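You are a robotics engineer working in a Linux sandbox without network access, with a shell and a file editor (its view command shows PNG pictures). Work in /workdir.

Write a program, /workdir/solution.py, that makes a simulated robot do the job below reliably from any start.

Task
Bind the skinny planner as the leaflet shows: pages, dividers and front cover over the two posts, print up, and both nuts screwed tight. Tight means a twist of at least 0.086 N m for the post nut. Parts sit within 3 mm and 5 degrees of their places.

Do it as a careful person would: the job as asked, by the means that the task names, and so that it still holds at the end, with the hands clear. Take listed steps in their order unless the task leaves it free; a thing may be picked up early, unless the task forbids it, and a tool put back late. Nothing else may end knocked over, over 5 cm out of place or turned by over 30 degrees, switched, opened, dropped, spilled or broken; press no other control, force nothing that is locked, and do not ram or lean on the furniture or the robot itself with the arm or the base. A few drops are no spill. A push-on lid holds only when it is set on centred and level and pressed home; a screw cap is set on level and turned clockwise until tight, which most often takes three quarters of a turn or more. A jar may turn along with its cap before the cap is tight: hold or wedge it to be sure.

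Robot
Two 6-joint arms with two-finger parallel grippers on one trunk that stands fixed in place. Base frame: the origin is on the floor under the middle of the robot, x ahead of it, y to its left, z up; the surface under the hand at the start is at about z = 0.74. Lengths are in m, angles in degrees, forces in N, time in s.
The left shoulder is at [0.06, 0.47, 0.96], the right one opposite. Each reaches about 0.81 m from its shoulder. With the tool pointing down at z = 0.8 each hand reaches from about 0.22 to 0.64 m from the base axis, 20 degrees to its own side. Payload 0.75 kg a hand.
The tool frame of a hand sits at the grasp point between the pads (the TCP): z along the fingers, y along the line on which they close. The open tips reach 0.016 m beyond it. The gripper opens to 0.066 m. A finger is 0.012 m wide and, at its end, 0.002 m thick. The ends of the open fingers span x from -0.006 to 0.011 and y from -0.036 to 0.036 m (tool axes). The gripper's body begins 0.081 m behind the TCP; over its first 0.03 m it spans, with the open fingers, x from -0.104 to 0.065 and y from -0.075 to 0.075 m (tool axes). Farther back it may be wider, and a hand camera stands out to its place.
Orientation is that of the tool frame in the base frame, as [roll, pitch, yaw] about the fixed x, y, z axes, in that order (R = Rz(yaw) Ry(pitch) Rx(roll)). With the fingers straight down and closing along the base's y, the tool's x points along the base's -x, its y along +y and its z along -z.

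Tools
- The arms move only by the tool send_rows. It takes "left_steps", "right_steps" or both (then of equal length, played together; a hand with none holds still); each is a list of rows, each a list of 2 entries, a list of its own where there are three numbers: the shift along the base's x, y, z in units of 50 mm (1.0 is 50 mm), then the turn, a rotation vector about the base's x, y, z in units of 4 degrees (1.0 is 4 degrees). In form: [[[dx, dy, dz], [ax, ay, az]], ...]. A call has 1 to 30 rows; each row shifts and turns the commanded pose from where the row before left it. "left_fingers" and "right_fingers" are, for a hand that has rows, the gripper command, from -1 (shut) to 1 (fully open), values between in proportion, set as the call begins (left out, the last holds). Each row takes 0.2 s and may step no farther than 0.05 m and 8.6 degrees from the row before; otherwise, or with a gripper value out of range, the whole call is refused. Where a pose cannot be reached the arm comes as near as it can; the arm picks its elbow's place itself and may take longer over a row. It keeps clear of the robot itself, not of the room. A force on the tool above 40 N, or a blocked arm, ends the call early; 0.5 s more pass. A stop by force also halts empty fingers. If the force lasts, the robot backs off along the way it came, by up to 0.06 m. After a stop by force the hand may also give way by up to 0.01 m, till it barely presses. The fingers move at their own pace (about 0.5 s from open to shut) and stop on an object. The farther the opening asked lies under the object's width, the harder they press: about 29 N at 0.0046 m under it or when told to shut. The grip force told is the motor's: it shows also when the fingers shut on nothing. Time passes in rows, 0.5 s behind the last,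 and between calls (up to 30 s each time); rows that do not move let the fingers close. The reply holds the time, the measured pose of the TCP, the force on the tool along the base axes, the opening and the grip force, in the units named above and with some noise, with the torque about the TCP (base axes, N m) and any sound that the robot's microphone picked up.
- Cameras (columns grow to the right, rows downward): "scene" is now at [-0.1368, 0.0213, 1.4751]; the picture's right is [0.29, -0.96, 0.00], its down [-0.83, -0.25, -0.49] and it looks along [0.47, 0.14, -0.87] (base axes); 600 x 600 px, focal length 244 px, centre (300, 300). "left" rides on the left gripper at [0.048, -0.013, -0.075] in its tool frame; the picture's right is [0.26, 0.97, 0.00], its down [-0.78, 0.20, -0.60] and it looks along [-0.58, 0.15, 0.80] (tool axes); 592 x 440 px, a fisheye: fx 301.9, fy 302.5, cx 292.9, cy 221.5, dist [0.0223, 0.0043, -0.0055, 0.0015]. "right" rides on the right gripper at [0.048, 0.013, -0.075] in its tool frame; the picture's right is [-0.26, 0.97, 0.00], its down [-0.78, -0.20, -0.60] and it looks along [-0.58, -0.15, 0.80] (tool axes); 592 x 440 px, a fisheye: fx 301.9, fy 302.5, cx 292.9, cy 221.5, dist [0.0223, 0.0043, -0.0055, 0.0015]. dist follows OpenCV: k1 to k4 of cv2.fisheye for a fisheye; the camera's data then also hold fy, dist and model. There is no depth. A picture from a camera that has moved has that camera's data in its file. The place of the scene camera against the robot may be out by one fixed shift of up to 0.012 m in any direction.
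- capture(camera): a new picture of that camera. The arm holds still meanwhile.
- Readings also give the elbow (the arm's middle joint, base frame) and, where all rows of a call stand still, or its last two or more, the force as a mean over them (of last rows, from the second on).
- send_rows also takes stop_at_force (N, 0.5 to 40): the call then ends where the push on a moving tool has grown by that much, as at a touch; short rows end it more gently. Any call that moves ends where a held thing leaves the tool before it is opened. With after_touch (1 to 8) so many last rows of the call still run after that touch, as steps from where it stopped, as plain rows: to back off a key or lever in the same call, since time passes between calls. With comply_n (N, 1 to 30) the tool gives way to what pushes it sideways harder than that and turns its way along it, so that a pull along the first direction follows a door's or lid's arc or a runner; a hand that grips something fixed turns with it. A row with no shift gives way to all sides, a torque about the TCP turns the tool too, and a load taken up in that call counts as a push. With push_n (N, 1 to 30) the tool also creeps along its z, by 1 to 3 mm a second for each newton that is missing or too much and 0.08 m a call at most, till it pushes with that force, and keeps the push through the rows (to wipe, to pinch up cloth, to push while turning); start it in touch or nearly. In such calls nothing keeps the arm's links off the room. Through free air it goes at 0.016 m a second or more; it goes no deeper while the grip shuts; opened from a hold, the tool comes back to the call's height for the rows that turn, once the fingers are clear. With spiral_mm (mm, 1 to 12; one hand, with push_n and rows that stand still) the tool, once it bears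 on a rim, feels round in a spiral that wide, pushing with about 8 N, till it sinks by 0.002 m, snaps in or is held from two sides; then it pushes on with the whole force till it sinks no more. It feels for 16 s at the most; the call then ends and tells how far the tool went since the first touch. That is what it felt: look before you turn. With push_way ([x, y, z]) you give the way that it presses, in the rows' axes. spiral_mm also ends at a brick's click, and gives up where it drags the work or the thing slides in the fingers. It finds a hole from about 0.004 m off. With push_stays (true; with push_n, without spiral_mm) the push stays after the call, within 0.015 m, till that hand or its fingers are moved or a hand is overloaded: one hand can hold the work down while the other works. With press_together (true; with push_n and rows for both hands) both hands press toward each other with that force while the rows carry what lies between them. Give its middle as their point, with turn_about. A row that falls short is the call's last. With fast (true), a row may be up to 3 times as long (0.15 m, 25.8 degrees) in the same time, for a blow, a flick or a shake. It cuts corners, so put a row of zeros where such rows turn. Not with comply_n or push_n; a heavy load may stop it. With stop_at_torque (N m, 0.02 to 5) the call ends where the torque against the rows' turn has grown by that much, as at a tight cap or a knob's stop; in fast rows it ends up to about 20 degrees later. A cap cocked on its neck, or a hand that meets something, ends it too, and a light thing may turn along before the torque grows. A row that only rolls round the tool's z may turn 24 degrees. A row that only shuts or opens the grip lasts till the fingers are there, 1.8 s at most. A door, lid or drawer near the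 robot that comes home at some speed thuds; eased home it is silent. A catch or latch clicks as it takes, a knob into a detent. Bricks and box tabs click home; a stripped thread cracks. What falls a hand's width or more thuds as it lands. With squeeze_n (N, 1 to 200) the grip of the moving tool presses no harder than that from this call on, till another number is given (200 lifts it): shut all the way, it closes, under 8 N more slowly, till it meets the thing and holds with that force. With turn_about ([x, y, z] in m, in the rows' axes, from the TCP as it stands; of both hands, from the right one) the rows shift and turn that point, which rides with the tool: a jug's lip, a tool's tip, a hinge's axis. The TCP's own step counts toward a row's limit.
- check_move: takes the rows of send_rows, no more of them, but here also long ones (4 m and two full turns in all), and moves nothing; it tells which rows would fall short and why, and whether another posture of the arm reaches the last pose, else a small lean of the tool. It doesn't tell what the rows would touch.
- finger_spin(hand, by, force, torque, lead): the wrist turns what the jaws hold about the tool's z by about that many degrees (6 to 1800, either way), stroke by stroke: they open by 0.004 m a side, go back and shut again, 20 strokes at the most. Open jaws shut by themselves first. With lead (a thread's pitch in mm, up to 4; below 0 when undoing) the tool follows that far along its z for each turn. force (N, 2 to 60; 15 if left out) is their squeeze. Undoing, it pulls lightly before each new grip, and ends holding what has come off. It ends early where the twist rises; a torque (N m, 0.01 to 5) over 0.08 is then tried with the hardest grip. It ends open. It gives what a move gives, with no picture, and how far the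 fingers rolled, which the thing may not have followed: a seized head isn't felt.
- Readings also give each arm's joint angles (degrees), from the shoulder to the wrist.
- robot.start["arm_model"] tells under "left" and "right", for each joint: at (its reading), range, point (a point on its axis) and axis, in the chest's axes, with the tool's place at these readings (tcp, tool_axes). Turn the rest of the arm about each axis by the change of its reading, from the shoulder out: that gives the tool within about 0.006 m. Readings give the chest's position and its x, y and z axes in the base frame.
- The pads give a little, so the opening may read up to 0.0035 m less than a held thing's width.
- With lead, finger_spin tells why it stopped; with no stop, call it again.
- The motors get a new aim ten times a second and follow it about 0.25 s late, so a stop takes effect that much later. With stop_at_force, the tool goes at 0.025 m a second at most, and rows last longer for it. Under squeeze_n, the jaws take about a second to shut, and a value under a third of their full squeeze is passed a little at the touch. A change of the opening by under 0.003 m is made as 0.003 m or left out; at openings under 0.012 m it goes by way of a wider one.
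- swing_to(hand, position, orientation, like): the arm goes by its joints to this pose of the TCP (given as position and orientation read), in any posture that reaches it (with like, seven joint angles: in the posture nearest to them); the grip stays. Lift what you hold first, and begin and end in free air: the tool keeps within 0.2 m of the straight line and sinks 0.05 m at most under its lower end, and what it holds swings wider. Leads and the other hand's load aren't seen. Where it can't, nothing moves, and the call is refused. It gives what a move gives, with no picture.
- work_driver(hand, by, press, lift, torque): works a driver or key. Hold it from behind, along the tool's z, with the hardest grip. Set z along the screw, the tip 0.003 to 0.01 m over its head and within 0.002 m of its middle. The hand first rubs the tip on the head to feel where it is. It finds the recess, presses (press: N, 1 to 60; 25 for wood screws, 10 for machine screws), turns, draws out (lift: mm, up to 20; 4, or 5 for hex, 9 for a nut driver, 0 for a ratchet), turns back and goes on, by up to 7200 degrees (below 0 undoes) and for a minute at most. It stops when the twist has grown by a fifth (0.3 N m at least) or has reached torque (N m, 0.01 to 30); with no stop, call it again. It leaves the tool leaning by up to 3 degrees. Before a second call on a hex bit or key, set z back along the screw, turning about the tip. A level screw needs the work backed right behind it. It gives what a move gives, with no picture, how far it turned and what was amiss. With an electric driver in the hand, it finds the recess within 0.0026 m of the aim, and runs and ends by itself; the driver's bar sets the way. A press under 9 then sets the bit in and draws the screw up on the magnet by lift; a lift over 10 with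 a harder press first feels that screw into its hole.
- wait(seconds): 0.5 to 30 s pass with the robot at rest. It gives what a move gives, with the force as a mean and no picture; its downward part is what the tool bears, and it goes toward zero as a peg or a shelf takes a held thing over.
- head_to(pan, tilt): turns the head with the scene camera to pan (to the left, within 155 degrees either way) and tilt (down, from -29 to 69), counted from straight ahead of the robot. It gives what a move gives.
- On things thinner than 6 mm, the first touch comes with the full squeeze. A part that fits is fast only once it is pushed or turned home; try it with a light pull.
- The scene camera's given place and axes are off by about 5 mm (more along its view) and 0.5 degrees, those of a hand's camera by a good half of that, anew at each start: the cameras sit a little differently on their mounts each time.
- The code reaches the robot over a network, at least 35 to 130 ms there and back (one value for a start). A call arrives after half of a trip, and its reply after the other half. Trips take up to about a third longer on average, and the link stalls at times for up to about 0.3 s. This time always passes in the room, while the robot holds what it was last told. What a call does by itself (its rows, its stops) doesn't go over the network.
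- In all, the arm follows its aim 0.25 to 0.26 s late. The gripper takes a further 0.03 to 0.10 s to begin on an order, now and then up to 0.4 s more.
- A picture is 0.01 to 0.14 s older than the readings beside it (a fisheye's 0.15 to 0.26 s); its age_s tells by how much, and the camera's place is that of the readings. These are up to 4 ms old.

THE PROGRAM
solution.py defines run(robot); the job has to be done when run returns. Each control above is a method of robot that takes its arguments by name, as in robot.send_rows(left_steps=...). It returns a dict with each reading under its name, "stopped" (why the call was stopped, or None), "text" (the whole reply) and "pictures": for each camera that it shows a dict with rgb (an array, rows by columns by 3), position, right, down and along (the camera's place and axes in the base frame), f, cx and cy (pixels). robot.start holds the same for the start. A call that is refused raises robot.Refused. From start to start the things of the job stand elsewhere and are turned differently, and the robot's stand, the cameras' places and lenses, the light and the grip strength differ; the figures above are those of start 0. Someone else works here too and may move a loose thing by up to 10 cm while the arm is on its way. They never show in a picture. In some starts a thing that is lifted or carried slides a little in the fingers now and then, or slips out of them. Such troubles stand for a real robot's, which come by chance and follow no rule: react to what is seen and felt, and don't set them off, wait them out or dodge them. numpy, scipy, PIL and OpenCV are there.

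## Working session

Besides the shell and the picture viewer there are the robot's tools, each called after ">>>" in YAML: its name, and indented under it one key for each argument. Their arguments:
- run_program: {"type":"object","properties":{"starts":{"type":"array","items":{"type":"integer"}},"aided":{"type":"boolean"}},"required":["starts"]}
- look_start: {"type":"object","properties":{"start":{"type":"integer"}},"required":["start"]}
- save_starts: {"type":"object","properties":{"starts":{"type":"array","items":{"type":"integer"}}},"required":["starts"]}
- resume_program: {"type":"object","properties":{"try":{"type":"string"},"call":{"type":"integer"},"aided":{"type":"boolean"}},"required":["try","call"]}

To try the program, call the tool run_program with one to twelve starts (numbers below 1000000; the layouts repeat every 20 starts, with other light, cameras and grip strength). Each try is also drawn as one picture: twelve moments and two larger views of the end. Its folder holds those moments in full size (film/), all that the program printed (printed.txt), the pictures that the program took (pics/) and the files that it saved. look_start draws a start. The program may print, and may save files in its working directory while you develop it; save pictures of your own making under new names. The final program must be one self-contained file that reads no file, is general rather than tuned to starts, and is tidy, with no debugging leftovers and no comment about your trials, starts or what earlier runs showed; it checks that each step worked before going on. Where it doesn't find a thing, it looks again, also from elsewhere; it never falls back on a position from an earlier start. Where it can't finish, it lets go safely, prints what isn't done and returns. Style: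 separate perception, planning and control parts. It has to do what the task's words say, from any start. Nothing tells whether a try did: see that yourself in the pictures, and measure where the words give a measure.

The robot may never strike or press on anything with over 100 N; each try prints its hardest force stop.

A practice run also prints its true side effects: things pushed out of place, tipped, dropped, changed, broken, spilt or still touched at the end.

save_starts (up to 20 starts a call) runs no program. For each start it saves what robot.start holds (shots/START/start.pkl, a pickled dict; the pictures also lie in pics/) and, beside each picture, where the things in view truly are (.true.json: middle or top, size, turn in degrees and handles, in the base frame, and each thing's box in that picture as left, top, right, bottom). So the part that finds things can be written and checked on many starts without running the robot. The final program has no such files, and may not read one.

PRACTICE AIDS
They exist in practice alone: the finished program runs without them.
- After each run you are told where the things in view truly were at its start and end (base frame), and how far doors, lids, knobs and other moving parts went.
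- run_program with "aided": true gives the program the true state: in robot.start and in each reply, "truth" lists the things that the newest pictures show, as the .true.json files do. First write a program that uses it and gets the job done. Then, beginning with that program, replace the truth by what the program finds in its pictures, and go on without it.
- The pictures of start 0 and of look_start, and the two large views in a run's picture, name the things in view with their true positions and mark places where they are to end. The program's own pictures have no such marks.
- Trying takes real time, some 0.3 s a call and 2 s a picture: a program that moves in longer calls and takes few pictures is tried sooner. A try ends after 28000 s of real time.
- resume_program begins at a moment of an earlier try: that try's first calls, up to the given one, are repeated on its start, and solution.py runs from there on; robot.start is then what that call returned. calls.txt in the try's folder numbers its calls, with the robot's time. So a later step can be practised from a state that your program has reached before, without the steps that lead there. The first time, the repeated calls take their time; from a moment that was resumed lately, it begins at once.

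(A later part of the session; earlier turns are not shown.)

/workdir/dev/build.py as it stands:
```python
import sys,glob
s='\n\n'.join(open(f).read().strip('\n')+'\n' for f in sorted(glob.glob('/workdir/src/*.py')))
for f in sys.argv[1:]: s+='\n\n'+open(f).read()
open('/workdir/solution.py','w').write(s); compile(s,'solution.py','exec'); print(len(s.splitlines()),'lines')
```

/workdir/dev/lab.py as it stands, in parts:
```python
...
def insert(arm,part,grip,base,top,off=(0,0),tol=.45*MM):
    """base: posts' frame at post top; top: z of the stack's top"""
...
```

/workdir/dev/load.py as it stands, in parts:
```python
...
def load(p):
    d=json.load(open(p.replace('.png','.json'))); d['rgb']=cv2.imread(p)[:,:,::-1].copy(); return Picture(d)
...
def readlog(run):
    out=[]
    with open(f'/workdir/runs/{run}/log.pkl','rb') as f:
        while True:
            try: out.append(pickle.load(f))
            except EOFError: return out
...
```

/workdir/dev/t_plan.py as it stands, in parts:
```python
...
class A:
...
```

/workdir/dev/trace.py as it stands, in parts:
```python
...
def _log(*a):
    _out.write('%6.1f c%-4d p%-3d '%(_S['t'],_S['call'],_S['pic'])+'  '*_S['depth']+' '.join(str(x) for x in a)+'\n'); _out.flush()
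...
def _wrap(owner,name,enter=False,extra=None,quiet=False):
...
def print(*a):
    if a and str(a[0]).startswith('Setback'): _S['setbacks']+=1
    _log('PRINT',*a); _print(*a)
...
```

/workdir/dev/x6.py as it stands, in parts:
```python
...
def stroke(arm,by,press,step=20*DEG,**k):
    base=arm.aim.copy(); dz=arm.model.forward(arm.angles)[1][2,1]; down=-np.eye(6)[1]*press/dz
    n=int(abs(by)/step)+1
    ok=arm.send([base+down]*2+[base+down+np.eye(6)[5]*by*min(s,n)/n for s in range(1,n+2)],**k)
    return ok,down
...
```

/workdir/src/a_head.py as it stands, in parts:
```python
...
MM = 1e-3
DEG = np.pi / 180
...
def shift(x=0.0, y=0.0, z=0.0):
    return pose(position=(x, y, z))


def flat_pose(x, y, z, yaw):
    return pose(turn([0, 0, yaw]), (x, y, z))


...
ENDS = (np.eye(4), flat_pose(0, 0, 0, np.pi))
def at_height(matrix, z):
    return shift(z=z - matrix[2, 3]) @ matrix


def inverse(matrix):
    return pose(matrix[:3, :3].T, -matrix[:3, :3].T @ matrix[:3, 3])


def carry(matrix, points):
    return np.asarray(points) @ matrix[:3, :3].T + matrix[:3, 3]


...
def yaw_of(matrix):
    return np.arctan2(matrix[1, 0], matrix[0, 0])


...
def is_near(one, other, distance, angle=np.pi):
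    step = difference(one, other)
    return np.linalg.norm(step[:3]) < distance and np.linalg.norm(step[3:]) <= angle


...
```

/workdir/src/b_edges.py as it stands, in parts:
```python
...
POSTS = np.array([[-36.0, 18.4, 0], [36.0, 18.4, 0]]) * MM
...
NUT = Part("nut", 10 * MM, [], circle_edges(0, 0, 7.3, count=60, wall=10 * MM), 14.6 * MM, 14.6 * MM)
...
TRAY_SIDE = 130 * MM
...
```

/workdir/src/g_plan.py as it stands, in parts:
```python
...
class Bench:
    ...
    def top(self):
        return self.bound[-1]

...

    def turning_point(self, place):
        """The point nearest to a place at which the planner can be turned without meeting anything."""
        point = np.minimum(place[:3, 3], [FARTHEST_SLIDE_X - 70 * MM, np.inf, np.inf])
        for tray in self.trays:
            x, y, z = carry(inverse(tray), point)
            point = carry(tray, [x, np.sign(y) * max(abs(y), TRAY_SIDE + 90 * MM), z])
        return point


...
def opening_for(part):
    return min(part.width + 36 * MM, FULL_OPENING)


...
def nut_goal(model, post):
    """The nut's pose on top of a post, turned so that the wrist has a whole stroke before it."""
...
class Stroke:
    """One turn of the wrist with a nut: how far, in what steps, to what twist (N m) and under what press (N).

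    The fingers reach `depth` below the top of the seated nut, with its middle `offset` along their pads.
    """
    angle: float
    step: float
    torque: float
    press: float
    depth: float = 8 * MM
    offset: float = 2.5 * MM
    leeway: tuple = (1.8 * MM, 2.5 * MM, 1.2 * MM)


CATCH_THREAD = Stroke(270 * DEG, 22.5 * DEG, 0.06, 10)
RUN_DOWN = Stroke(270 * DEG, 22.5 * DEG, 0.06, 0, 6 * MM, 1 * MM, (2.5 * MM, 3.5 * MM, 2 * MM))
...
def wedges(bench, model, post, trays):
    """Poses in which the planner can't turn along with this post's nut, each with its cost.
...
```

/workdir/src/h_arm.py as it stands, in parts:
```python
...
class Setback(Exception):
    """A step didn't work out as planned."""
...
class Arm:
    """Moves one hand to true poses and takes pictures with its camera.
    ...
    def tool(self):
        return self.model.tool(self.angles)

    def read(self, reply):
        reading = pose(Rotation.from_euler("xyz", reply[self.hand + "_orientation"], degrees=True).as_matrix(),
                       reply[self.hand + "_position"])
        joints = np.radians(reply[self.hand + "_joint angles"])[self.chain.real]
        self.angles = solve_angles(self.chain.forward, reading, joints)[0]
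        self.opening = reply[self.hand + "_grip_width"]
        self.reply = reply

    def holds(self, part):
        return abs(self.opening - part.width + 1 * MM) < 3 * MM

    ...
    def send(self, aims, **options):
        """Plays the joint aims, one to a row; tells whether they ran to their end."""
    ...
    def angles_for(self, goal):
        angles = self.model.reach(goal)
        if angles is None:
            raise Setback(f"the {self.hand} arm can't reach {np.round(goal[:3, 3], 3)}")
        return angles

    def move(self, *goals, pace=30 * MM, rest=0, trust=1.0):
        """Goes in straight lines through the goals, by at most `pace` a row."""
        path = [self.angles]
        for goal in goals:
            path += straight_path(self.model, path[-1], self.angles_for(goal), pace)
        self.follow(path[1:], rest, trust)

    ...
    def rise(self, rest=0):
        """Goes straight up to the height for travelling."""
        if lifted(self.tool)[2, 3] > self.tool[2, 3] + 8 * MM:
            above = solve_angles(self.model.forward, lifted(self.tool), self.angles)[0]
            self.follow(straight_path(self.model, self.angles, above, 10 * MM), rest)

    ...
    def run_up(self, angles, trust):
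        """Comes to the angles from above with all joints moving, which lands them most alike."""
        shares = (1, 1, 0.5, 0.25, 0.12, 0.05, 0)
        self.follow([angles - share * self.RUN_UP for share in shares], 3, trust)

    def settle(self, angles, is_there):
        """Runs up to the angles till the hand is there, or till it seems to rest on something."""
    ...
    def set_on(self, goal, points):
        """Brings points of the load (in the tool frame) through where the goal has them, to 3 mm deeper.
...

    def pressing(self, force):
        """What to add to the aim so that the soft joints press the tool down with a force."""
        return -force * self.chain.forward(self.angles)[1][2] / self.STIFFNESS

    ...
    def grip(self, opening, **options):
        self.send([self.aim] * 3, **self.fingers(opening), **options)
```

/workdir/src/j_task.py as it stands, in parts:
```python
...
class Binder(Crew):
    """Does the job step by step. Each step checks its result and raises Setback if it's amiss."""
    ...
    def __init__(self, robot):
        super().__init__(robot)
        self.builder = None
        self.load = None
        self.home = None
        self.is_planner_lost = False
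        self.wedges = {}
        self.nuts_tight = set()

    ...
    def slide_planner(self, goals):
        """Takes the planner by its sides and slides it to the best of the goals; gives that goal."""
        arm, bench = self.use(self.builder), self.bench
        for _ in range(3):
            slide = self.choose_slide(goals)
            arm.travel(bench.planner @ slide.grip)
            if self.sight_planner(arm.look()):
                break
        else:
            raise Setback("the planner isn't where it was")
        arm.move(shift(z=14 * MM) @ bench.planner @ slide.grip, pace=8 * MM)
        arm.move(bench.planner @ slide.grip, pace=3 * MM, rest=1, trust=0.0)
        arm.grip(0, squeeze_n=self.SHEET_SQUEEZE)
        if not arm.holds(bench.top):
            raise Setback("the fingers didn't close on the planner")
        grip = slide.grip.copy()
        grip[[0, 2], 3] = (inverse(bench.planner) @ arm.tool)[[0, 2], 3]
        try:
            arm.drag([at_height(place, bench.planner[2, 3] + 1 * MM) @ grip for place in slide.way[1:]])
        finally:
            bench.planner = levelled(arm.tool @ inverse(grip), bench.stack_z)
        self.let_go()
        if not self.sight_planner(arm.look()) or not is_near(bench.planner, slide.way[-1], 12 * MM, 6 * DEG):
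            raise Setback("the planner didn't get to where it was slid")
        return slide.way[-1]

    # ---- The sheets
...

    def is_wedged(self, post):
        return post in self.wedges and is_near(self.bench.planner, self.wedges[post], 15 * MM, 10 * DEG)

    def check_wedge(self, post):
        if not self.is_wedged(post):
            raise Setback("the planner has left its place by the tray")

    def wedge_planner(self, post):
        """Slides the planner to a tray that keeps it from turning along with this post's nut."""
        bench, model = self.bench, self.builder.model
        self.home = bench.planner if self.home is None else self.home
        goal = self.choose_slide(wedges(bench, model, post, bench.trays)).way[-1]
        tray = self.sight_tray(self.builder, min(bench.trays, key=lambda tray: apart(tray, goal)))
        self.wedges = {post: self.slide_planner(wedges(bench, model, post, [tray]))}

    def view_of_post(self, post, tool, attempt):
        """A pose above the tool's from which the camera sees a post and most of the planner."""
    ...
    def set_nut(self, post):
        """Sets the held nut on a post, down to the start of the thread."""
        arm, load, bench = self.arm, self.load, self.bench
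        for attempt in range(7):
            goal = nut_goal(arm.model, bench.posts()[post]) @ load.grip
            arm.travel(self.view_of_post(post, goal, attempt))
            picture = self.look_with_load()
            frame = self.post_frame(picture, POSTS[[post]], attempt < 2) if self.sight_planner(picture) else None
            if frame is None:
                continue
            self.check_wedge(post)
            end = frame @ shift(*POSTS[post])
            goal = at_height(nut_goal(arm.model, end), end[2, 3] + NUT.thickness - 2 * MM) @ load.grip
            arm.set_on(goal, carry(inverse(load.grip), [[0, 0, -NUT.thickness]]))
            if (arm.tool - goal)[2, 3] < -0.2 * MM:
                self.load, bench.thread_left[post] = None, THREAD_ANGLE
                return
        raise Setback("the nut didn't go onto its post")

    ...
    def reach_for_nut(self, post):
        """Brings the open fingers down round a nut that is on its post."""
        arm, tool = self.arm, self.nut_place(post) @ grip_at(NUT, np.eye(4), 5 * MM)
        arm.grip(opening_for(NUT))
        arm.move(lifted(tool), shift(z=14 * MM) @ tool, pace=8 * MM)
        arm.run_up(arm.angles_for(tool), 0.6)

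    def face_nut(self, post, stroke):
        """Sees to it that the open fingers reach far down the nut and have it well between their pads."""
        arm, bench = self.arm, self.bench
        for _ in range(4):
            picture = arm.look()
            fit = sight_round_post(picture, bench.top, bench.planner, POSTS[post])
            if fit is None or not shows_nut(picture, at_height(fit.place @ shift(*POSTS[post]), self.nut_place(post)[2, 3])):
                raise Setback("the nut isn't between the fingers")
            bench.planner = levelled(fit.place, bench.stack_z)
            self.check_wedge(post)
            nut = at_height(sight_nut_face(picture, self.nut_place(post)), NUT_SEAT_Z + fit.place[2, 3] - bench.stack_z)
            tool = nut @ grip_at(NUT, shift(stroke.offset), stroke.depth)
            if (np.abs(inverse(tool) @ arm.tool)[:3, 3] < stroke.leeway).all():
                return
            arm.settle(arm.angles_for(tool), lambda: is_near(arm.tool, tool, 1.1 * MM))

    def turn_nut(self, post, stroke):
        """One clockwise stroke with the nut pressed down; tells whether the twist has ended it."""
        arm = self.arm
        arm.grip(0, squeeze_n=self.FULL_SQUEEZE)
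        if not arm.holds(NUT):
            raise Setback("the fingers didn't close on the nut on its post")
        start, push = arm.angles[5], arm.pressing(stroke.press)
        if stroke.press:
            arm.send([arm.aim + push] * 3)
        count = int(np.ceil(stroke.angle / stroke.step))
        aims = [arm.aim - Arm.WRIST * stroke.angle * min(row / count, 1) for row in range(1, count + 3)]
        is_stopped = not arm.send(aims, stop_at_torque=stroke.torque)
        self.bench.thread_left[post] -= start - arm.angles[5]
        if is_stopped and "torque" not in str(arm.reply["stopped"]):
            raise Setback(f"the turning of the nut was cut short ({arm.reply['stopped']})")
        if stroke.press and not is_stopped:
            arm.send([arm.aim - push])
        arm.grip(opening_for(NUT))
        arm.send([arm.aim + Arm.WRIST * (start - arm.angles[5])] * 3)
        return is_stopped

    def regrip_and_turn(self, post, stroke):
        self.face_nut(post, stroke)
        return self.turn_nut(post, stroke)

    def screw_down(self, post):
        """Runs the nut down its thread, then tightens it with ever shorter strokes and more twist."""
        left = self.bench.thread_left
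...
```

```bash
cd /workdir; for r in 202 203 205 207 209 210 217 219; do echo "== $r"; python dev/nuts.py 018_start$r | grep -E "/ 90|/ [0-9][0-9] |screw_down T|/269.*STOP" | sed -e 's/ F\[[^ ]* [^ ]* / F[/; s/  */ /g; s/ t0)/)/g; s/^[0-9.]* //; s/n([0-9]*,[0-9]*,/n(/g; s/P\([0-9]*\)([0-9.]* [0-9.]* /P\1(/' | cut -c1-110 | head -22; done
```

```text
== 202
p141 > screw_down T<397.1 289.5 791.1|103.2> 6
p144 > screw_down T<397.5 299.7 796.3|104.3> 13.93
p146 > screw_down T<408.3 304.0 793.9|105.6> 10.36
p153 P6(787.8) w13.7 F[3.6] 8/269 STOP Tz-0.03 b(374,315|197) n(772|56) 
p154 P6(787.7) w13.9 F[8.2] 84/ 90 STOP Tz-0.21 b(377,328|177) n(772|53) 
p155 P6(787.4) w13.9 F[9.5] 19/ 90 STOP Tz-0.20 b(381,326|176) n(772|52) 
p159 > screw_down T<409.6 299.9 793.7|105.2> 10
p184 > screw_down T<391.0 295.3 790.0|103.3> 4.643
p184 P0(789.6) w13.7 F[7.7] 97/269 STOP Tz-0.14 b(366,329|161) n(772|47) pagetray(313, 506, 3)
p185 P6(787.8) w13.7 F[8.7] 45/ 90 STOP Tz-0.27 b(372,328|158) n(772|46) 
p186 P6(786.0) w13.7 F[3.9] 23/ 90 STOP Tz-0.11 b(368,325|160) n(772|46) 
== 203
p78 > screw_down T<291.0 108.1 789.0|76.0> 6
p85 P6(787.2) w13.7 F[6.9] 88/ 90 Tz0.18 b(323,85|0) n(772|153) 
p86 P6(787.0) w13.7 F[4.4] 89/ 90 Tz0.09 b(324,86|0) n(772|64) 
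p87 P6(786.9) w13.7 F[6.7] 88/ 90 Tz0.18 b(322,86|0) n(772|335) 
p88 P6(786.8) w13.7 F[9.1] 22/ 90 STOP Tz-0.05 b(322,85|-4) n(772|315) 
p89 P6(786.7) w13.8 F[4.0] 65/ 90 STOP Tz-0.18 b(322,85|-6) n(772|304) 
p90 P6(787.9) w13.7 F[9.9] 64/ 90 STOP Tz-0.15 b(324,84|-5) n(772|301) 
p91 P6(787.9) w13.7 F[9.1] 70/ 90 STOP Tz-0.14 b(325,84|-3) n(772|300) 
p92 P6(787.6) w13.7 F[7.9] 92/ 90 Tz0.13 b(322,83|-4) n(772|299) 
p93 P6(787.6) w13.7 F[8.3] 12/ 90 STOP Tz-0.08 b(322,83|-2) n(772|299) 
p94 P6(786.8) w13.7 F[6.5] 14/ 90 STOP Tz-0.09 b(322,83|-3) n(772|298) 
p98 > screw_down T<290.9 106.7 788.7|75.8> 2.143
p114 > screw_down T<290.2 108.1 788.2|75.8> 1.429
p116 > screw_down T<301.1 93.4 788.3|76.0> 1.786
p135 > screw_down T<293.1 104.5 787.6|76.0> 0.7143
p144 > screw_down T<290.9 100.8 788.2|75.4> 1.429
== 205
p145 > screw_down T<348.6 144.1 789.1|84.7> 6
p152 P6(787.4) w13.5 F[2.5] 89/ 90 Tz0.20 b(367,112|-19) n(772|150) 
p153 P6(787.6) w13.5 F[3.7] 89/ 90 Tz0.08 b(367,112|-19) n(772|60) 
p154 P6(788.7) w13.5 F[2.9] 90/ 90 Tz0.09 b(368,112|-19) n(772|330) 
p155 P6(788.7) w13.5 F[7.1] 21/ 90 STOP Tz-0.17 b(368,112|-19) n(772|316) 
p156 P6(788.3) w13.7 F[9.5] 45/ 90 STOP Tz-0.17 b(371,113|-19) n(772|308) 
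p157 P6(788.5) w13.7 F[9.5] 55/ 90 STOP Tz-0.22 b(373,114|-17) n(772|308) 
p158 P6(788.8) w13.7 F[9.7] 64/ 90 STOP Tz-0.17 b(386,118|-19) n(772|308) 
p161 > screw_down T<368.7 153.2 790.2|87.4> 3.929
p190 > screw_down T<357.9 143.7 789.7|85.5> 3.214
== 207
p89 > screw_down T<306.3 233.7 789.0|90.0> 6
p96 P6(787.4) w13.6 F[3.8] 89/ 90 Tz0.19 b(329,207|-20) n(772|66) 
p97 P6(787.4) w13.6 F[5.8] 89/ 90 Tz0.21 b(329,207|-20) n(772|336) 
p98 P6(787.4) w13.4 F[5.0] 89/ 90 Tz0.24 b(331,207|-20) n(772|246) 
p99 P6(787.6) w13.4 F[5.2] 16/ 90 STOP Tz-0.27 b(330,207|-20) n(772|230) 
p100 P6(787.3) w13.8 F[7.9] 38/ 90 STOP Tz-0.28 b(331,207|-21) n(772|215) 
p101 P6(787.0) w13.6 F[6.0] 5/ 90 STOP Tz-0.11 b(331,208|-18) n(772|214) 
p112 > screw_down T<290.5 193.0 790.0|83.7> 6
p119 P6(787.3) w13.4 F[1.4] 90/ 90 Tz0.19 b(324,204|163) n(772|214) n(772|326) 
p120 P6(787.6) w13.4 F[3.0] 91/ 90 Tz0.07 b(326,204|163) n(772|214) n(772|236) 
p121 P6(787.5) w13.4 F[6.0] 91/ 90 Tz0.09 b(324,204|163) n(772|214) n(772|145) 
p122 P6(787.6) w13.4 F[3.0] 23/ 90 STOP Tz-0.15 b(328,205|162) n(772|214) n(772|131) 
p169 > screw_down T<300.8 191.7 785.6|84.8> 0
p169 P0(785.0) w13.8 F[6.6] 92/ 90 Tz0.12 b(342,202|163) n(772|214) n(772|114) 
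p170 P6(786.2) w13.6 F[1.3] 19/ 90 STOP Tz-0.10 b(337,205|166) n(772|214) n(772|114) 
p216 > screw_down T<299.6 194.6 786.0|84.9> 0
p216 P0(785.3) w13.6 F[4.5] 10/ 90 STOP Tz-0.12 b(335,204|160) n(772|214) n(772|114) covetray(373, 28, -5)
p265 > screw_down T<297.8 188.8 786.2|84.1> 0
p265 P0(786.0) w13.6 F[6.0] 13/ 90 STOP Tz-0.12 b(332,201|164) n(772|214) n(772|113) 
== 209
p100 > screw_down T<302.9 182.2 788.9|85.2> 6
p107 P6(786.9) w13.6 F[5.6] 89/ 90 Tz0.17 b(335,151|-14) n(772|264) 
p108 P6(787.1) w13.6 F[4.0] 89/ 90 Tz0.08 b(335,151|-13) n(772|174) 
p109 P6(786.9) w13.6 F[4.2] 89/ 90 Tz0.23 b(335,152|-14) n(772|85) 
p110 P6(786.7) w13.6 F[4.4] 12/ 90 STOP Tz-0.21 b(335,152|-14) n(772|74) 
p111 P6(786.7) w14.0 F[2.4] 89/ 90 STOP Tz-0.17 b(339,153|-18) n(772|64) 
p112 P6(787.9) w13.6 F[8.0] 28/ 90 STOP Tz-0.14 b(335,152|-16) n(772|64) 
p136 > screw_down T<466.2 308.5 789.2|113.3> 6
p143 P6(786.2) w13.6 F[0.1] 91/ 90 Tz0.10 b(430,287|-9) n(772|167) 
p144 P6(787.2) w13.6 F[0.3] 91/ 90 Tz0.14 b(429,285|-11) n(772|77) 
p145 P6(788.0) w13.6 F[1.5] 91/ 90 Tz0.17 b(430,281|-15) n(772|349) 
p150 > screw_down T<473.7 291.3 784.4|111.6> 0
p150 P0(784.9) w13.8 F[9.3] 92/ 90 Tz0.14 b(434,279|-21) n(772|64) n(772|338) 
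p151 P6(783.8) w14.0 F[-0.4] 63/ 90 STOP Tz-0.18 b(434,278|-29) n(772|336) pagetray(376, 463, 0)
p161 > screw_down T<462.4 312.4 784.5|113.5> 0
p161 P0(784.3) w14.0 F[6.4] 18/ 90 STOP Tz-0.07 b(428,294|-10) n(772|64) n(772|337) 
p174 > screw_down T<465.6 318.0 785.2|114.4> 0
p174 P0(784.7) w14.0 F[9.3] 15/ 90 STOP Tz-0.16 b(429,300|-9) n(772|64) n(772|335) 
p175 P6(784.0) w14.0 F[3.0] 22/ 90 STOP Tz-0.12 b(428,303|-13) n(772|64) n(772|335) pagetray(376, 475, 0)
== 210
p106 > screw_down T<280.0 10.0 790.2|71.0> 6
p113 P6(787.8) w14.0 F[6.5] 89/ 90 Tz0.15 b(313,-10|-3) n(772|250) 
p114 P6(787.6) w14.0 F[7.0] 89/ 90 Tz0.15 b(312,-10|-3) n(772|161) 
p115 P6(787.9) w14.0 F[9.7] 89/ 90 Tz0.14 b(311,-9|-3) n(772|81) 
p116 P6(788.1) w13.7 F[7.3] 79/ 90 STOP Tz-0.10 b(314,-11|-6) n(772|60) 
p117 P6(789.0) w13.7 F[11.2] 91/ 90 Tz0.09 b(311,-10|-7) n(772|57) 
p118 P6(787.5) w13.7 F[8.7] 74/ 90 STOP Tz-0.17 b(313,-10|-7) n(772|55) 
p119 P6(788.9) w13.7 F[9.0] 84/ 90 STOP Tz-0.15 b(314,-9|-8) n(772|47) 
p120 P6(789.0) w14.0 F[11.9] 65/ 90 STOP Tz-0.12 b(314,-9|-6) n(772|47) 
p124 > screw_down T<282.5 11.8 785.1|71.0> 0
p124 P0(783.7) w14.0 F[9.9] 91/ 90 Tz0.18 b(312,-7|-7) n(772|317) 
p125 P6(787.3) w14.0 F[6.3] 80/ 90 STOP Tz-0.16 b(318,-8|-10) n(772|318) 
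p126 P6(789.4) w14.0 F[11.1] 65/ 90 STOP Tz-0.10 b(317,-9|-8) n(772|318) 
p127 P6(788.8) w14.0 F[11.2] 66/ 90 STOP Tz-0.10 b(316,-10|-9) n(772|318) 
p128 P6(788.8) w14.0 F[10.0] 84/ 90 STOP Tz-0.08 b(315,-11|-11) n(772|318) 
p131 > screw_down T<285.6 11.8 788.6|71.2> 2.143
p134 > screw_down T<288.3 -4.1 789.1|70.7> 2.857
p142 > screw_down T<288.8 -6.7 789.0|70.7> 2.857
p142 P0(287.9 -3.7 788.6) w13.7 F[10.0] 206/269 STOP Tz-0.13 b(317,-26|-10) n(285,-2,772|190) 
p152 > screw_down T<288.0 -6.0 787.5|70.6> 0.7143
p152 P0(288.0 -5.7 786.8) w14.0 F[8.0] 91/ 90 Tz0.15 b(314,-27|-10) n(281,-2,771|184) 
p153 P6(288.6 -5.2 784.2) w13.7 F[3.1] 90/ 90 STOP Tz0.01 b(305,-35|-20) n(278,-5,772|183) covetray(395, -206,
== 217
p133 > screw_down T<316.7 51.3 788.7|74.9> 6
p140 P6(786.8) w13.5 F[4.4] 89/ 90 Tz0.11 b(354,31|-12) n(772|74) 
p141 P6(786.8) w13.5 F[4.0] 90/ 90 Tz0.12 b(353,30|-11) n(772|343) 
p142 P6(786.6) w13.5 F[6.5] 90/ 90 Tz0.12 b(352,31|-12) n(772|254) 
p143 P6(786.9) w13.5 F[6.1] 23/ 90 STOP Tz-0.22 b(353,30|-12) n(772|234) 
p144 P6(787.2) w13.8 F[8.1] 86/ 90 STOP Tz-0.17 b(358,30|-14) n(772|232) 
p158 > screw_down T<326.4 48.4 785.3|75.5> 0
p158 P0(784.2) w13.8 F[5.7] 91/ 90 Tz0.12 b(365,31|-13) n(772|178) n(323,-127,754|163 t90) 
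p207 > screw_down T<324.5 46.0 785.9|75.1> 0
p207 P0(785.2) w13.8 F[9.9] 91/ 90 Tz0.09 b(363,28|-12) n(772|146) n(323,-130,754|162 t90) 
p208 P6(786.5) w13.8 F[4.4] 51/ 90 STOP Tz-0.13 b(365,28|-12) n(772|145) n(323,-130,754|162 t90) 
p216 > screw_down T<326.4 43.2 787.0|75.2> 0.3571
p216 P0(786.1) w13.8 F[11.5] 91/ 90 Tz0.32 b(361,20|-21) n(772|146) n(322,-142,754|352 t90) covetray(421, -156
p217 P6(785.3) w13.5 F[3.7] 91/ 90 Tz0.17 b(360,15|-27) n(772|146) n(322,-150,754|358 t90) covetray(421, -166,
p218 P6(787.2) w13.5 F[6.1] 65/ 90 STOP Tz-0.09 b(359,16|-30) n(772|146) n(322,-154,754|1 t90) covetray(420, -
p227 > screw_down T<324.5 44.2 786.3|75.0> 0
p227 P0(785.3) w13.8 F[9.8] 75/ 90 STOP Tz-0.12 b(348,15|-33) n(772|146) n(322,-154,754|4 t90) 
p228 P6(788.8) w13.5 F[11.0] 91/ 90 Tz0.16 b(352,15|-33) n(772|146) n(322,-154,754|4 t90) 
== 219
p123 > screw_down T<324.1 96.9 788.7|79.8> 6
p130 P6(786.7) w13.5 F[5.1] 89/ 90 Tz0.18 b(360,70|-12) n(772|80) 
p131 P6(787.2) w13.5 F[6.2] 89/ 90 Tz0.16 b(360,69|-12) n(772|349) 
p132 P6(787.0) w13.5 F[6.8] 89/ 90 Tz0.22 b(359,70|-12) n(772|259) 
p133 P6(787.2) w13.5 F[4.8] 27/ 90 STOP Tz-0.20 b(360,69|-15) n(772|242) 
p134 P6(787.3) w13.8 F[5.6] 57/ 90 STOP Tz-0.12 b(361,69|-15) n(772|235) 
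p135 P6(788.4) w13.8 F[10.1] 65/ 90 STOP Tz-0.17 b(363,70|-15) n(772|231) 
p136 P6(789.2) w13.5 F[8.8] 63/ 90 STOP Tz-0.14 b(362,70|-14) n(772|228) 
p185 > screw_down T<325.2 101.0 785.8|79.9> 0
p185 P0(785.1) w13.8 F[4.9] 91/ 90 Tz0.10 b(355,72|-18) n(772|178) 
p186 P6(785.6) w13.5 F[1.6] 91/ 90 Tz0.16 b(337,61|-60) n(772|178) covetray(396, -139, 1)
p187 P6(786.5) w13.5 F[1.6] 91/ 90 Tz0.11 b(297,77|239) n(772|177) 
p188 P6(787.3) w13.5 F[3.9] 91/ 90 Tz0.21 b(297,128|161) n(772|178) 
p200 > screw_down T<424.9 299.6 791.1|109.4> 6.071
```

```bash
cd /workdir; cat > /tmp/gf.py <<'E'
exec(open('/workdir/dev/load.py').read())
for run in sorted(os.listdir('/workdir/runs')):
    if run[:3]<'015' or not os.path.exists(f'/workdir/runs/{run}/log.pkl'): continue
    try: L=readlog(run)
    except Exception as e: print(run,'ERR'); continue
    f=[r['left_gripper_force'] for n,k,r in L if isinstance(r,dict) and 'left_gripper_force' in r and .013<r['left_grip_width']<.015]
    w=[r['left_grip_width'] for n,k,r in L if isinstance(r,dict) and 'left_gripper_force' in r and .013<r['left_grip_width']<.015]
    if f: print(run,'%.1f'%np.percentile(f,75),dict(zip(*[x.tolist() for x in np.unique(np.round(np.array(w)*1e3,1),return_counts=True)])))
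E
python /tmp/gf.py; grep -h -A3 "finger_spin" runs/020_start9/trace.txt | cut -c1-300 | head -12
```

```text
015_start28 33.3 {13.4: 16, 13.7: 30, 13.9: 1}
015_start48 33.2 {13.7: 46}
015_start68 26.4 {13.6: 15, 13.7: 30, 13.8: 3, 13.9: 1}
015_start8 33.2 {13.4: 21, 13.6: 27, 13.9: 1}
017_start110 24.2 {13.3: 2, 13.7: 68, 14.0: 22}
018_start200 33.2 {13.4: 13, 13.6: 23, 13.8: 73, 13.9: 2, 14.1: 1}
018_start202 33.2 {13.4: 19, 13.7: 34, 13.9: 69}
018_start203 33.2 {13.5: 61, 13.7: 131, 13.8: 1}
018_start205 33.2 {13.4: 1, 13.5: 25, 13.7: 8, 13.8: 20}
018_start207 33.1 {13.4: 45, 13.6: 44, 13.7: 14, 13.8: 13}
018_start209 27.2 {13.6: 73, 13.8: 5, 14.0: 39}
018_start210 24.2 {13.3: 1, 13.7: 19, 14.0: 50}
018_start217 33.2 {13.2: 4, 13.5: 47, 13.8: 12}
018_start219 33.2 {13.5: 54, 13.8: 7}
019_start6 24.2 {13.9: 14}
019_start7 25.5 {13.9: 11}
019_start8 33.3 {13.6: 22}
019_start9 24.3 {13.9: 13}
020_start6 24.3 {13.7: 10, 13.9: 39}
020_start7 25.2 {13.9: 54}
020_start8 33.1 {13.6: 78}
020_start9 24.1 {13.6: 1, 13.8: 10, 13.9: 29}
 463.3 c269  p80  NOTE finger_spin fingers rolled: 13.0 / strokes: 2 / stopped: the twist at the wrist rose to the torque asked for
 464.7 c271  p81  TRUE backcove(333,153,757|-12,t0) postnut(301,179,772|80,t0) postnut(300,-22,751|180,t0)
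 464.7 c271  p81  = sight_round_post back cover <324.9 151.8 743.0|0.0 0.0 -14.5> -> fit 0.96 <331.4 155.6 743.2|-0.1 0.1 -11.7>  
 470.3 c274  p82  TRUE backcove(333,153,757|-12,t0) postnut(301,179,772|80,t0) postnut(300,-22,751|180,t0)
--
 550.6 c275  p82  NOTE finger_spin fingers rolled: 10.0 / strokes: 3 / stopped: the arm has no room for the strokes
 552.0 c277  p83  TRUE backcove(331,156,757|-13,t0) postnut(300,181,772|80,t0) postnut(300,-22,751|180,t0)
 552.0 c277  p83  = sight_round_post back cover <331.3 155.4 743.0|0.0 0.0 -11.7> -> fit 0.88 <330.0 157.6 743.5|-0.0 0.1 -12.0>  
 566.6 c282  p84  TRUE backcove(331,156,757|-13,t0) postnut(300,181,772|80,t0) postnut(300,-22,751|180,t0)
--
 580.4 c284  p85  NOTE finger_spin fingers rolled: 40.0 / strokes: 2 / stopped: the twist at the wrist rose to the torque asked for
 581.8 c286  p86  TRUE backcove(328,156,757|-21,t0) postnut(301,186,772|71,t0) postnut(300,-22,751|180,t0)
```

```bash
cd /workdir; python - <<'E'
p='/workdir/src/g_plan.py'; s=open(p).read()
s=s.replace('''    def turning_point(self, place):''','''    def is_wedged(self, post):
        """Whether a tray's side would stop the planner from turning along with this post's nut."""
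        corner = self.planner @ ENDS[post] @ shift(self.top.length / 2, -self.top.width / 2)
        corners = [inverse(tray @ side @ shift(y=TRAY_SIDE)) @ corner for tray, side in product(self.trays, ENDS)]
        return any(abs(corner[0, 3]) < 120 * MM and -8 * MM < corner[1, 3] < 20 * MM
                   and -35 * DEG < yaw_of(corner) < 4 * DEG for corner in corners)

    def turning_point(self, place):''')
open(p,'w').write(s)

p='/workdir/src/j_task.py'; s=open(p).read()
s=s.replace('''    def is_wedged(self, post):
        return post in self.wedges and is_near(self.bench.planner, self.wedges[post], 15 * MM, 10 * DEG)

    def check_wedge(self, post):
        if not self.is_wedged(post):''','''    def check_wedge(self, post):
        if not self.bench.is_wedged(post):''')
s=s.replace('''        self.wedges = {post: self.slide_planner(wedges(bench, model, post, [tray]))}
''','''        self.slide_planner(wedges(bench, model, post, [tray]))
        self.wedged_post = post
''')
s=s.replace("        self.wedges = {}\n","        self.wedged_post = None\n")
s=s.replace("        if not self.is_wedged(post):\n            self.wedge_planner(post)","        if self.wedged_post != post or not bench.is_wedged(post):\n            self.wedge_planner(post)")
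s=s.replace('''        """Takes the planner by its sides and slides it to the best of the goals; gives that goal."""''','''        """Takes the planner by its sides and slides it to the best of the goals."""''')
s=s.replace('''            raise Setback("the planner didn't get to where it was slid")
        return slide.way[-1]
''','''            raise Setback("the planner didn't get to where it was slid")
''')
s=s.replace('''            end = frame @ shift(*POSTS[post])
            goal = at_height(nut_goal(arm.model, end), end[2, 3] + NUT.thickness - 2 * MM) @ load.grip
            arm.set_on(goal, carry(inverse(load.grip), [[0, 0, -NUT.thickness]]))
            if (arm.tool - goal)[2, 3] < -0.2 * MM:
''','''            aside = flat_pose(0, 0, 0, attempt * 120 * DEG) @ shift(0.6 * MM * (attempt > 1))
            end = frame @ shift(*POSTS[post]) @ aside
            goal = at_height(nut_goal(arm.model, end), end[2, 3] + NUT.thickness - 2 * MM) @ load.grip
            arm.set_on(goal, carry(inverse(load.grip), [[0, 0, -NUT.thickness]]))
            if (arm.tool - goal)[2, 3] > -1 * MM:
                arm.wiggle()
            if (arm.tool - goal)[2, 3] < -0.2 * MM:
''')
old=s[s.index("    def turn_nut(self"):s.index("    def regrip_and_turn")]
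new='''    def turn_nut(self, post, stroke):
        """One clockwise stroke with the nut; tells whether the twist has ended it."""
        arm, push = self.arm, self.arm.pressing(stroke.press)
        if stroke.bears_on_cover:
            arm.grip(NUT.width + 4 * MM)
            arm.send([arm.aim + push] * 4)
        arm.grip(0, squeeze_n=self.FULL_SQUEEZE)
        if not arm.holds(NUT):
            raise Setback("the fingers didn't close on the nut on its post")
        if stroke.press and not stroke.bears_on_cover:
            arm.send([arm.aim + push] * 3)
        start, count = arm.angles[5], int(np.ceil(stroke.angle / stroke.step))
        aims = [arm.aim - Arm.WRIST * stroke.angle * min(row / count, 1) for row in range(1, count + 3)]
        is_stopped = not arm.send(aims, stop_at_torque=stroke.torque)
        self.bench.thread_left[post] -= start - arm.angles[5]
        if is_stopped and "torque" not in str(arm.reply["stopped"]):
            raise Setback(f"the turning of the nut was cut short ({arm.reply['stopped']})")
        if stroke.press and not is_stopped:
            arm.send([arm.aim - push])
        if stroke.bears_on_cover:
            arm.grip(NUT.width + 4 * MM)
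            arm.move(shift(z=3 * MM) @ arm.tool, rest=2, trust=0.0)
        arm.grip(opening_for(NUT))
        arm.send([arm.aim + Arm.WRIST * (start - arm.angles[5])] * 3)
        return is_stopped

'''
s=s.replace(old,new)
s=s.replace('''            arm.settle(arm.angles_for(tool), lambda: is_near(arm.tool, tool, 1.1 * MM))
''','''            arm.settle(arm.angles_for(tool), lambda: is_near(arm.tool, tool, 1.1 * MM))
            arm.relax()
''')
s=s.replace('''        arm.run_up(arm.angles_for(tool), 0.6)
''','''        arm.run_up(arm.angles_for(tool), 0.6)
        arm.relax()
''')
open(p,'w').write(s)

p='/workdir/src/g_plan.py'; s=open(p).read()
s=s.replace('''    leeway: tuple = (1.8 * MM, 2.5 * MM, 1.2 * MM)
''','''    leeway: tuple = (1.8 * MM, 2.5 * MM, 1.2 * MM)
    bears_on_cover: bool = False
''')
open(p,'w').write(s)

p='/workdir/src/h_arm.py'; s=open(p).read()
s=s.replace('''    def pressing(self, force):''','''    def relax(self):
        """Takes the lead out of the aim, so that no joint is left on the verge of slipping."""
        self.send([self.angles + self.bias])

    def wiggle(self):
        """Rolls the wrist to and fro, so that a load that is pressed on a chamfer slips down it."""
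        self.send([self.aim + roll * DEG * self.WRIST for roll in (-20, -40, -40, -20, 0, 12, 12, 0, 0, 0)])

    def pressing(self, force):''')
open(p,'w').write(s)
E
python - <<'E'
import pickle
d=pickle.load(open('/workdir/shots/0/start.pkl','rb')); print(d['arm_model']['left']['range'])
E
sed -n '/> fit_nut/,$p' runs/020_start8/trace.txt | grep -E "set_on|TRUE|PRINT|sight_posts|look_with_load" | cut -c1-210 | sed -e 's/  */ /g' | head -40
```

```text
[[-175.0, 175.0], [-104.0, 70.0], [0.0, 0.0], [2.0, 178.0], [-175.0, 175.0], [-105.0, 126.0], [-175.0, 175.0]]
 149.5 c103 p40 TRUE backcove(394,323,757|173,t0)
 167.9 c115 p44 TRUE postnut(402,333,803|36,t1)
 167.9 c115 p44 = look_with_load -> . toolT<404.7 339.0 815.7|1.0 -0.2 113.3> w13.6 F[-8.1, 4.7, 0.8] gripT<0.2 -0.3 8.0|0.0 0.0 -0.0> 
 167.9 c115 p44 = sight_posts <396.5 328.4 774.8|0.0 0.0 173.6> -> fit 0.60 <397.0 329.2 774.8|0.0 -0.0 173.6> 
 187.1 c123 p44 = set_on left T<430.9 307.1 790.8|0.0 0.0 113.3> -> None err [ 0.8 -0.7 1.2 -0.1 -0.1 0.1] 
 189.9 c126 p45 TRUE postnut(403,333,831|36,t0)
 189.9 c127 p46 = look_with_load -> . toolT<406.1 339.7 844.1|-0.1 0.0 112.7> w13.6 F[8.3, -4.9, -3.8] gripT<0.1 -0.3 8.1|-0.0 0.0 -0.0> 
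 189.9 c127 p46 = sight_posts <395.6 328.9 774.8|0.0 0.0 173.5> -> fit 0.60 <395.7 328.4 774.8|-0.0 0.0 173.5> 
 227.6 c142 p46 = set_on left T<429.6 306.3 790.9|-0.0 0.0 113.1> -> None err [ 0.9 -0.9 1.4 0. -0.4 -0.1] 
 230.4 c145 p47 TRUE backcove(391,324,757|172,t0) postnut(405,333,815|36,t1)
 230.4 c146 p48 = look_with_load -> . toolT<407.7 338.9 828.1|-0.6 0.5 113.0> w13.6 F[9.2, -5.2, -4.0] gripT<-0.0 -0.4 8.2|-0.0 0.0 -0.0> 
 230.4 c146 p48 = sight_posts <394.1 329.3 775.0|0.0 0.0 173.5> -> fit 0.64 <394.7 330.1 775.0|-0.0 0.0 173.5> 
 241.9 c151 p48 = set_on left T<428.8 307.8 791.2|-0.0 0.0 113.3> -> None err [ 0.3 -0.5 0.9 -0.1 -0.1 0. ] 
 244.9 c154 p49 TRUE postnut(402,333,830|36,t1)
 244.9 c155 p50 = look_with_load -> . toolT<405.2 338.9 842.7|-0.6 0.5 113.0> w13.6 F[8.9, -5.0, -2.3] gripT<-0.1 -0.4 8.4|-0.0 0.0 -0.0> 
 244.9 c155 p50 = sight_posts <394.0 329.4 774.9|0.0 0.0 173.5> -> fit 0.64 <394.4 330.4 774.9|0.0 -0.0 173.5> 
 253.7 c159 p50 = set_on left T<428.5 308.1 791.2|-0.0 0.0 113.3> -> None err [ 0.1 -0.1 0.9 -0.2 -0.2 -0. ] 
 256.5 c162 p51 TRUE backcove(388,325,757|172,t0) postnut(403,333,816|36,t1)
 256.5 c163 p52 = look_with_load -> . toolT<405.5 339.7 828.8|-0.6 0.2 112.6> w13.6 F[8.8, -4.5, -4.1] gripT<-0.1 -0.5 8.4|-0.0 0.0 -0.0> 
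 256.5 c163 p52 = sight_posts <391.5 330.6 774.9|0.0 0.0 173.4> -> fit 0.68 <391.9 330.0 774.9|0.0 -0.0 173.4> 
 265.3 c167 p52 = set_on left T<426.0 307.7 791.3|-0.0 0.0 113.1> -> None err [ 0.2 -0.3 1. -0.1 -0.1 -0. ] 
 268.1 c170 p53 TRUE postnut(399,334,830|36,t1)
 268.1 c170 p53 = look_with_load -> . toolT<401.5 339.6 842.4|-0.4 0.4 112.8> w13.6 F[8.2, -4.0, -3.8] gripT<-0.1 -0.3 8.5|-0.0 0.0 -0.0> 
 268.1 c170 p53 = sight_posts <391.2 330.5 774.8|0.0 0.0 173.4> -> fit 0.56 <391.4 329.9 774.8|-0.0 0.0 173.4> 
 287.3 c178 p53 = set_on left T<425.4 307.5 791.3|-0.0 0.0 113.0> -> None err [ 0.5 -0.5 1.2 0.1 -0.2 0. ] 
 290.1 c181 p54 TRUE postnut(399,334,815|36,t1)
 290.1 c182 p55 = look_with_load -> . toolT<402.1 340.3 827.6|-0.8 0.6 112.6> w13.6 F[9.6, -5.2, -3.6] gripT<-0.2 -0.4 8.6|-0.0 0.0 -0.0> 
 290.1 c182 p55 = sight_posts <389.9 331.1 774.8|0.0 0.0 173.4> -> fit 0.60 <390.4 331.9 774.8|-0.0 -0.0 173.4> 
 317.4 c193 p55 = set_on left T<424.4 309.5 791.3|-0.0 0.0 113.2> -> None err [-1.3 -0. -1.8 0.1 0.3 -0.2] 
 331.6 c200 p56 TRUE backcove(386,327,757|173,t0) postnut(419,304,776|126,t0)
 331.6 c201 p57 TRUE backcove(386,327,757|173,t0) postnut(419,304,776|126,t0)
 345.0 c206 p58 TRUE backcove(382,327,757|173,t0) postnut(416,305,775|217,t0)
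 345.0 c207 p59 TRUE backcove(382,327,757|173,t0) postnut(416,305,775|217,t0)
 350.7 c210 p60 TRUE backcove(382,327,757|173,t0) postnut(416,305,775|217,t0)
 350.7 c211 p61 TRUE backcove(382,327,757|173,t0) postnut(416,305,775|217,t0)
 361.4 c216 p62 TRUE backcove(380,328,757|174,t0) postnut(413,306,775|-53,t0)
 361.4 c217 p63 TRUE backcove(380,328,757|174,t0) postnut(413,306,775|-53,t0)
 361.4 c217 p63 PRINT Setback: the planner has left its place by the tray.
 378.8 c232 p67 PRINT Setback: the fingers didn't close on the planner.
 402.3 c247 p71 PRINT Setback: the fingers didn't close on the planner.
```

```bash
cd /workdir; python - <<'E'
p='/workdir/src/h_arm.py'; s=open(p).read()
s=s.replace("(-20, -40, -40, -20, 0, 12, 12, 0, 0, 0)","(-20, -40, -40, -20, 0, 20, 30, 20, 0, 0, 0)")
open(p,'w').write(s)
p='/workdir/src/j_task.py'; s=open(p).read()
s=s.replace('''            arm.grip(NUT.width + 4 * MM)
            arm.send([arm.aim + push] * 4)
''','''            arm.grip(NUT.width + 4 * MM)
            arm.move(shift(z=stroke.depth - NUT.thickness - 1 * MM) @ arm.tool, pace=1.5 * MM, trust=0.0)
            arm.send([arm.aim + push] * 3)
''')
open(p,'w').write(s)
E
cat > dev/x11.py <<'E'
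# tightening experiment with the full stack
_CAP_T=2300
def _screw_down(b,post):
    left=b.bench.thread_left
    while left[post] > 150*DEG:
        if b.regrip_and_turn(post, replace(RUN_DOWN, angle=min(RUN_DOWN.angle, left[post]-60*DEG))): break
    def S(a,t,p=0,d=7.5,c=False): return Stroke(a*DEG,3*DEG if a<=30 else 5*DEG,t,p,d*MM,bears_on_cover=c)
    V=int(abs(b.robot.start['left_position'][0])*1e4)%2
    if post==1 and V:
        _log('MODE spin')
        b.face_nut(post,S(30,.1))
        r=b.robot.finger_spin(hand=b.arm.hand,by=180,force=30,torque=.1,lead=.7); b.arm.read(r); b.arm.aim,b.arm.bias=b.arm.angles.copy(),np.zeros(6); b.arm.grip(opening_for(NUT))
        b.arm.rise(); b.reach_for_nut(post)
        plan=[('A',[S(30,t) for t in (.09,.3)])]
    else:
        plan=[('A',[S(70,.06)]+[S(30,t) for t in (.06,.09,.12,.3)])]
    D=('D',[S(30,t,0,9) for t in (.09,.12,.3)]); B=('B',[S(30,t,6,8,True) for t in (.09,.12,.3,.3,.3)])
    plan+=[D,B] if post==0 else [B,D]
    plan+=[('C',[S(30,t) for t in (.09,.3)])]
    for name,strokes in plan:
        _log('MODE',name)
        for s in strokes: b.regrip_and_turn(post,s)
    b.face_nut(post,RUN_DOWN)
Binder.screw_down=_screw_down
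_wrap(Arm,'wiggle',False,lambda A:'z%.1f'%(A.tool[2,3]*1e3))
E
python dev/build.py dev/trace.py dev/x11.py; python -c "
import sys; sys.path.insert(0,'/workdir'); import solution; print('ok')"
cat dev/t_plan.py | head -40; (nohup python dev/t_plan.py $(seq 0 19) > /tmp/t_plan.txt 2>&1 &)
```

```text
2208 lines
ok
exec(open('/workdir/dev/load.py').read())
import time
class A:
    def __init__(s,st,h):
        s.hand=h; chest=pose(nearest_rotation(np.array(st["chest axes"]).T), st["chest position"]); s.chain=Chain(st['arm_model'][h],chest); s.model=ArmModel(s.chain,np.eye(4))
for s in map(int,sys.argv[1:]):
    st=start(s); T=all_truth(s); L,R=A(st,'left'),A(st,'right'); b=Bench()
    for p in LEAFLET_ORDER: b.places[p]=[true_place(T,p)]
    b.planner=true_place(T,BACK_COVER)
    b.trays=[at_height(b.places[p][0]@inverse(TRAY_SLOTS[1]),.75) for p in (LEAFLET_ORDER[0],LEAFLET_ORDER[5])]
    b.places[NUT]=sorted([flat_pose(*t['centre'][:2],.756,0) for t in T if 'nut' in t['name']],key=lambda p:-p[1,3])
    o='%2d'%s; t=time.time()
    for k,p in enumerate(LEAFLET_ORDER+[NUT,NUT]):
        P=b.places[p].pop(0); goal=at_height(b.planner,POST_TOP_Z+p.thickness) if p is not NUT else nut_goal(L.model,b.posts()[k-6])
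        o+=' |'
        for _ in range(3):
            leg=next(plan_route(b,L,[L,R],p,P,goal,[]),None)
            if leg is None: o+=' NONE'; break
            lean=np.degrees(np.arctan2(leg.hold[0,2],leg.hold[2,2]))
            o+=' %s%.1f'%(leg.arm.hand[0],leg.cost)+('/%d'%round(lean) if abs(lean)>1 else '')+('F' if leg.hold[1,1]<0 else '')+('s' if abs(leg.hold[0,3])>.01 else '')
            if leg.onward is None: break
            P=leg.end; l=inverse(min(b.trays,key=lambda t:apart(t,P)))@P; o+='@%d,%d,%d'%(round(l[0,3]*1e3),round(l[1,3]*1e3),round(yaw_of(l)/DEG) if p is not NUT else 0)
        if p is not NUT: b.bind(p,goal)
    print(o,'%.0fs'%(time.time()-t),flush=True)
```

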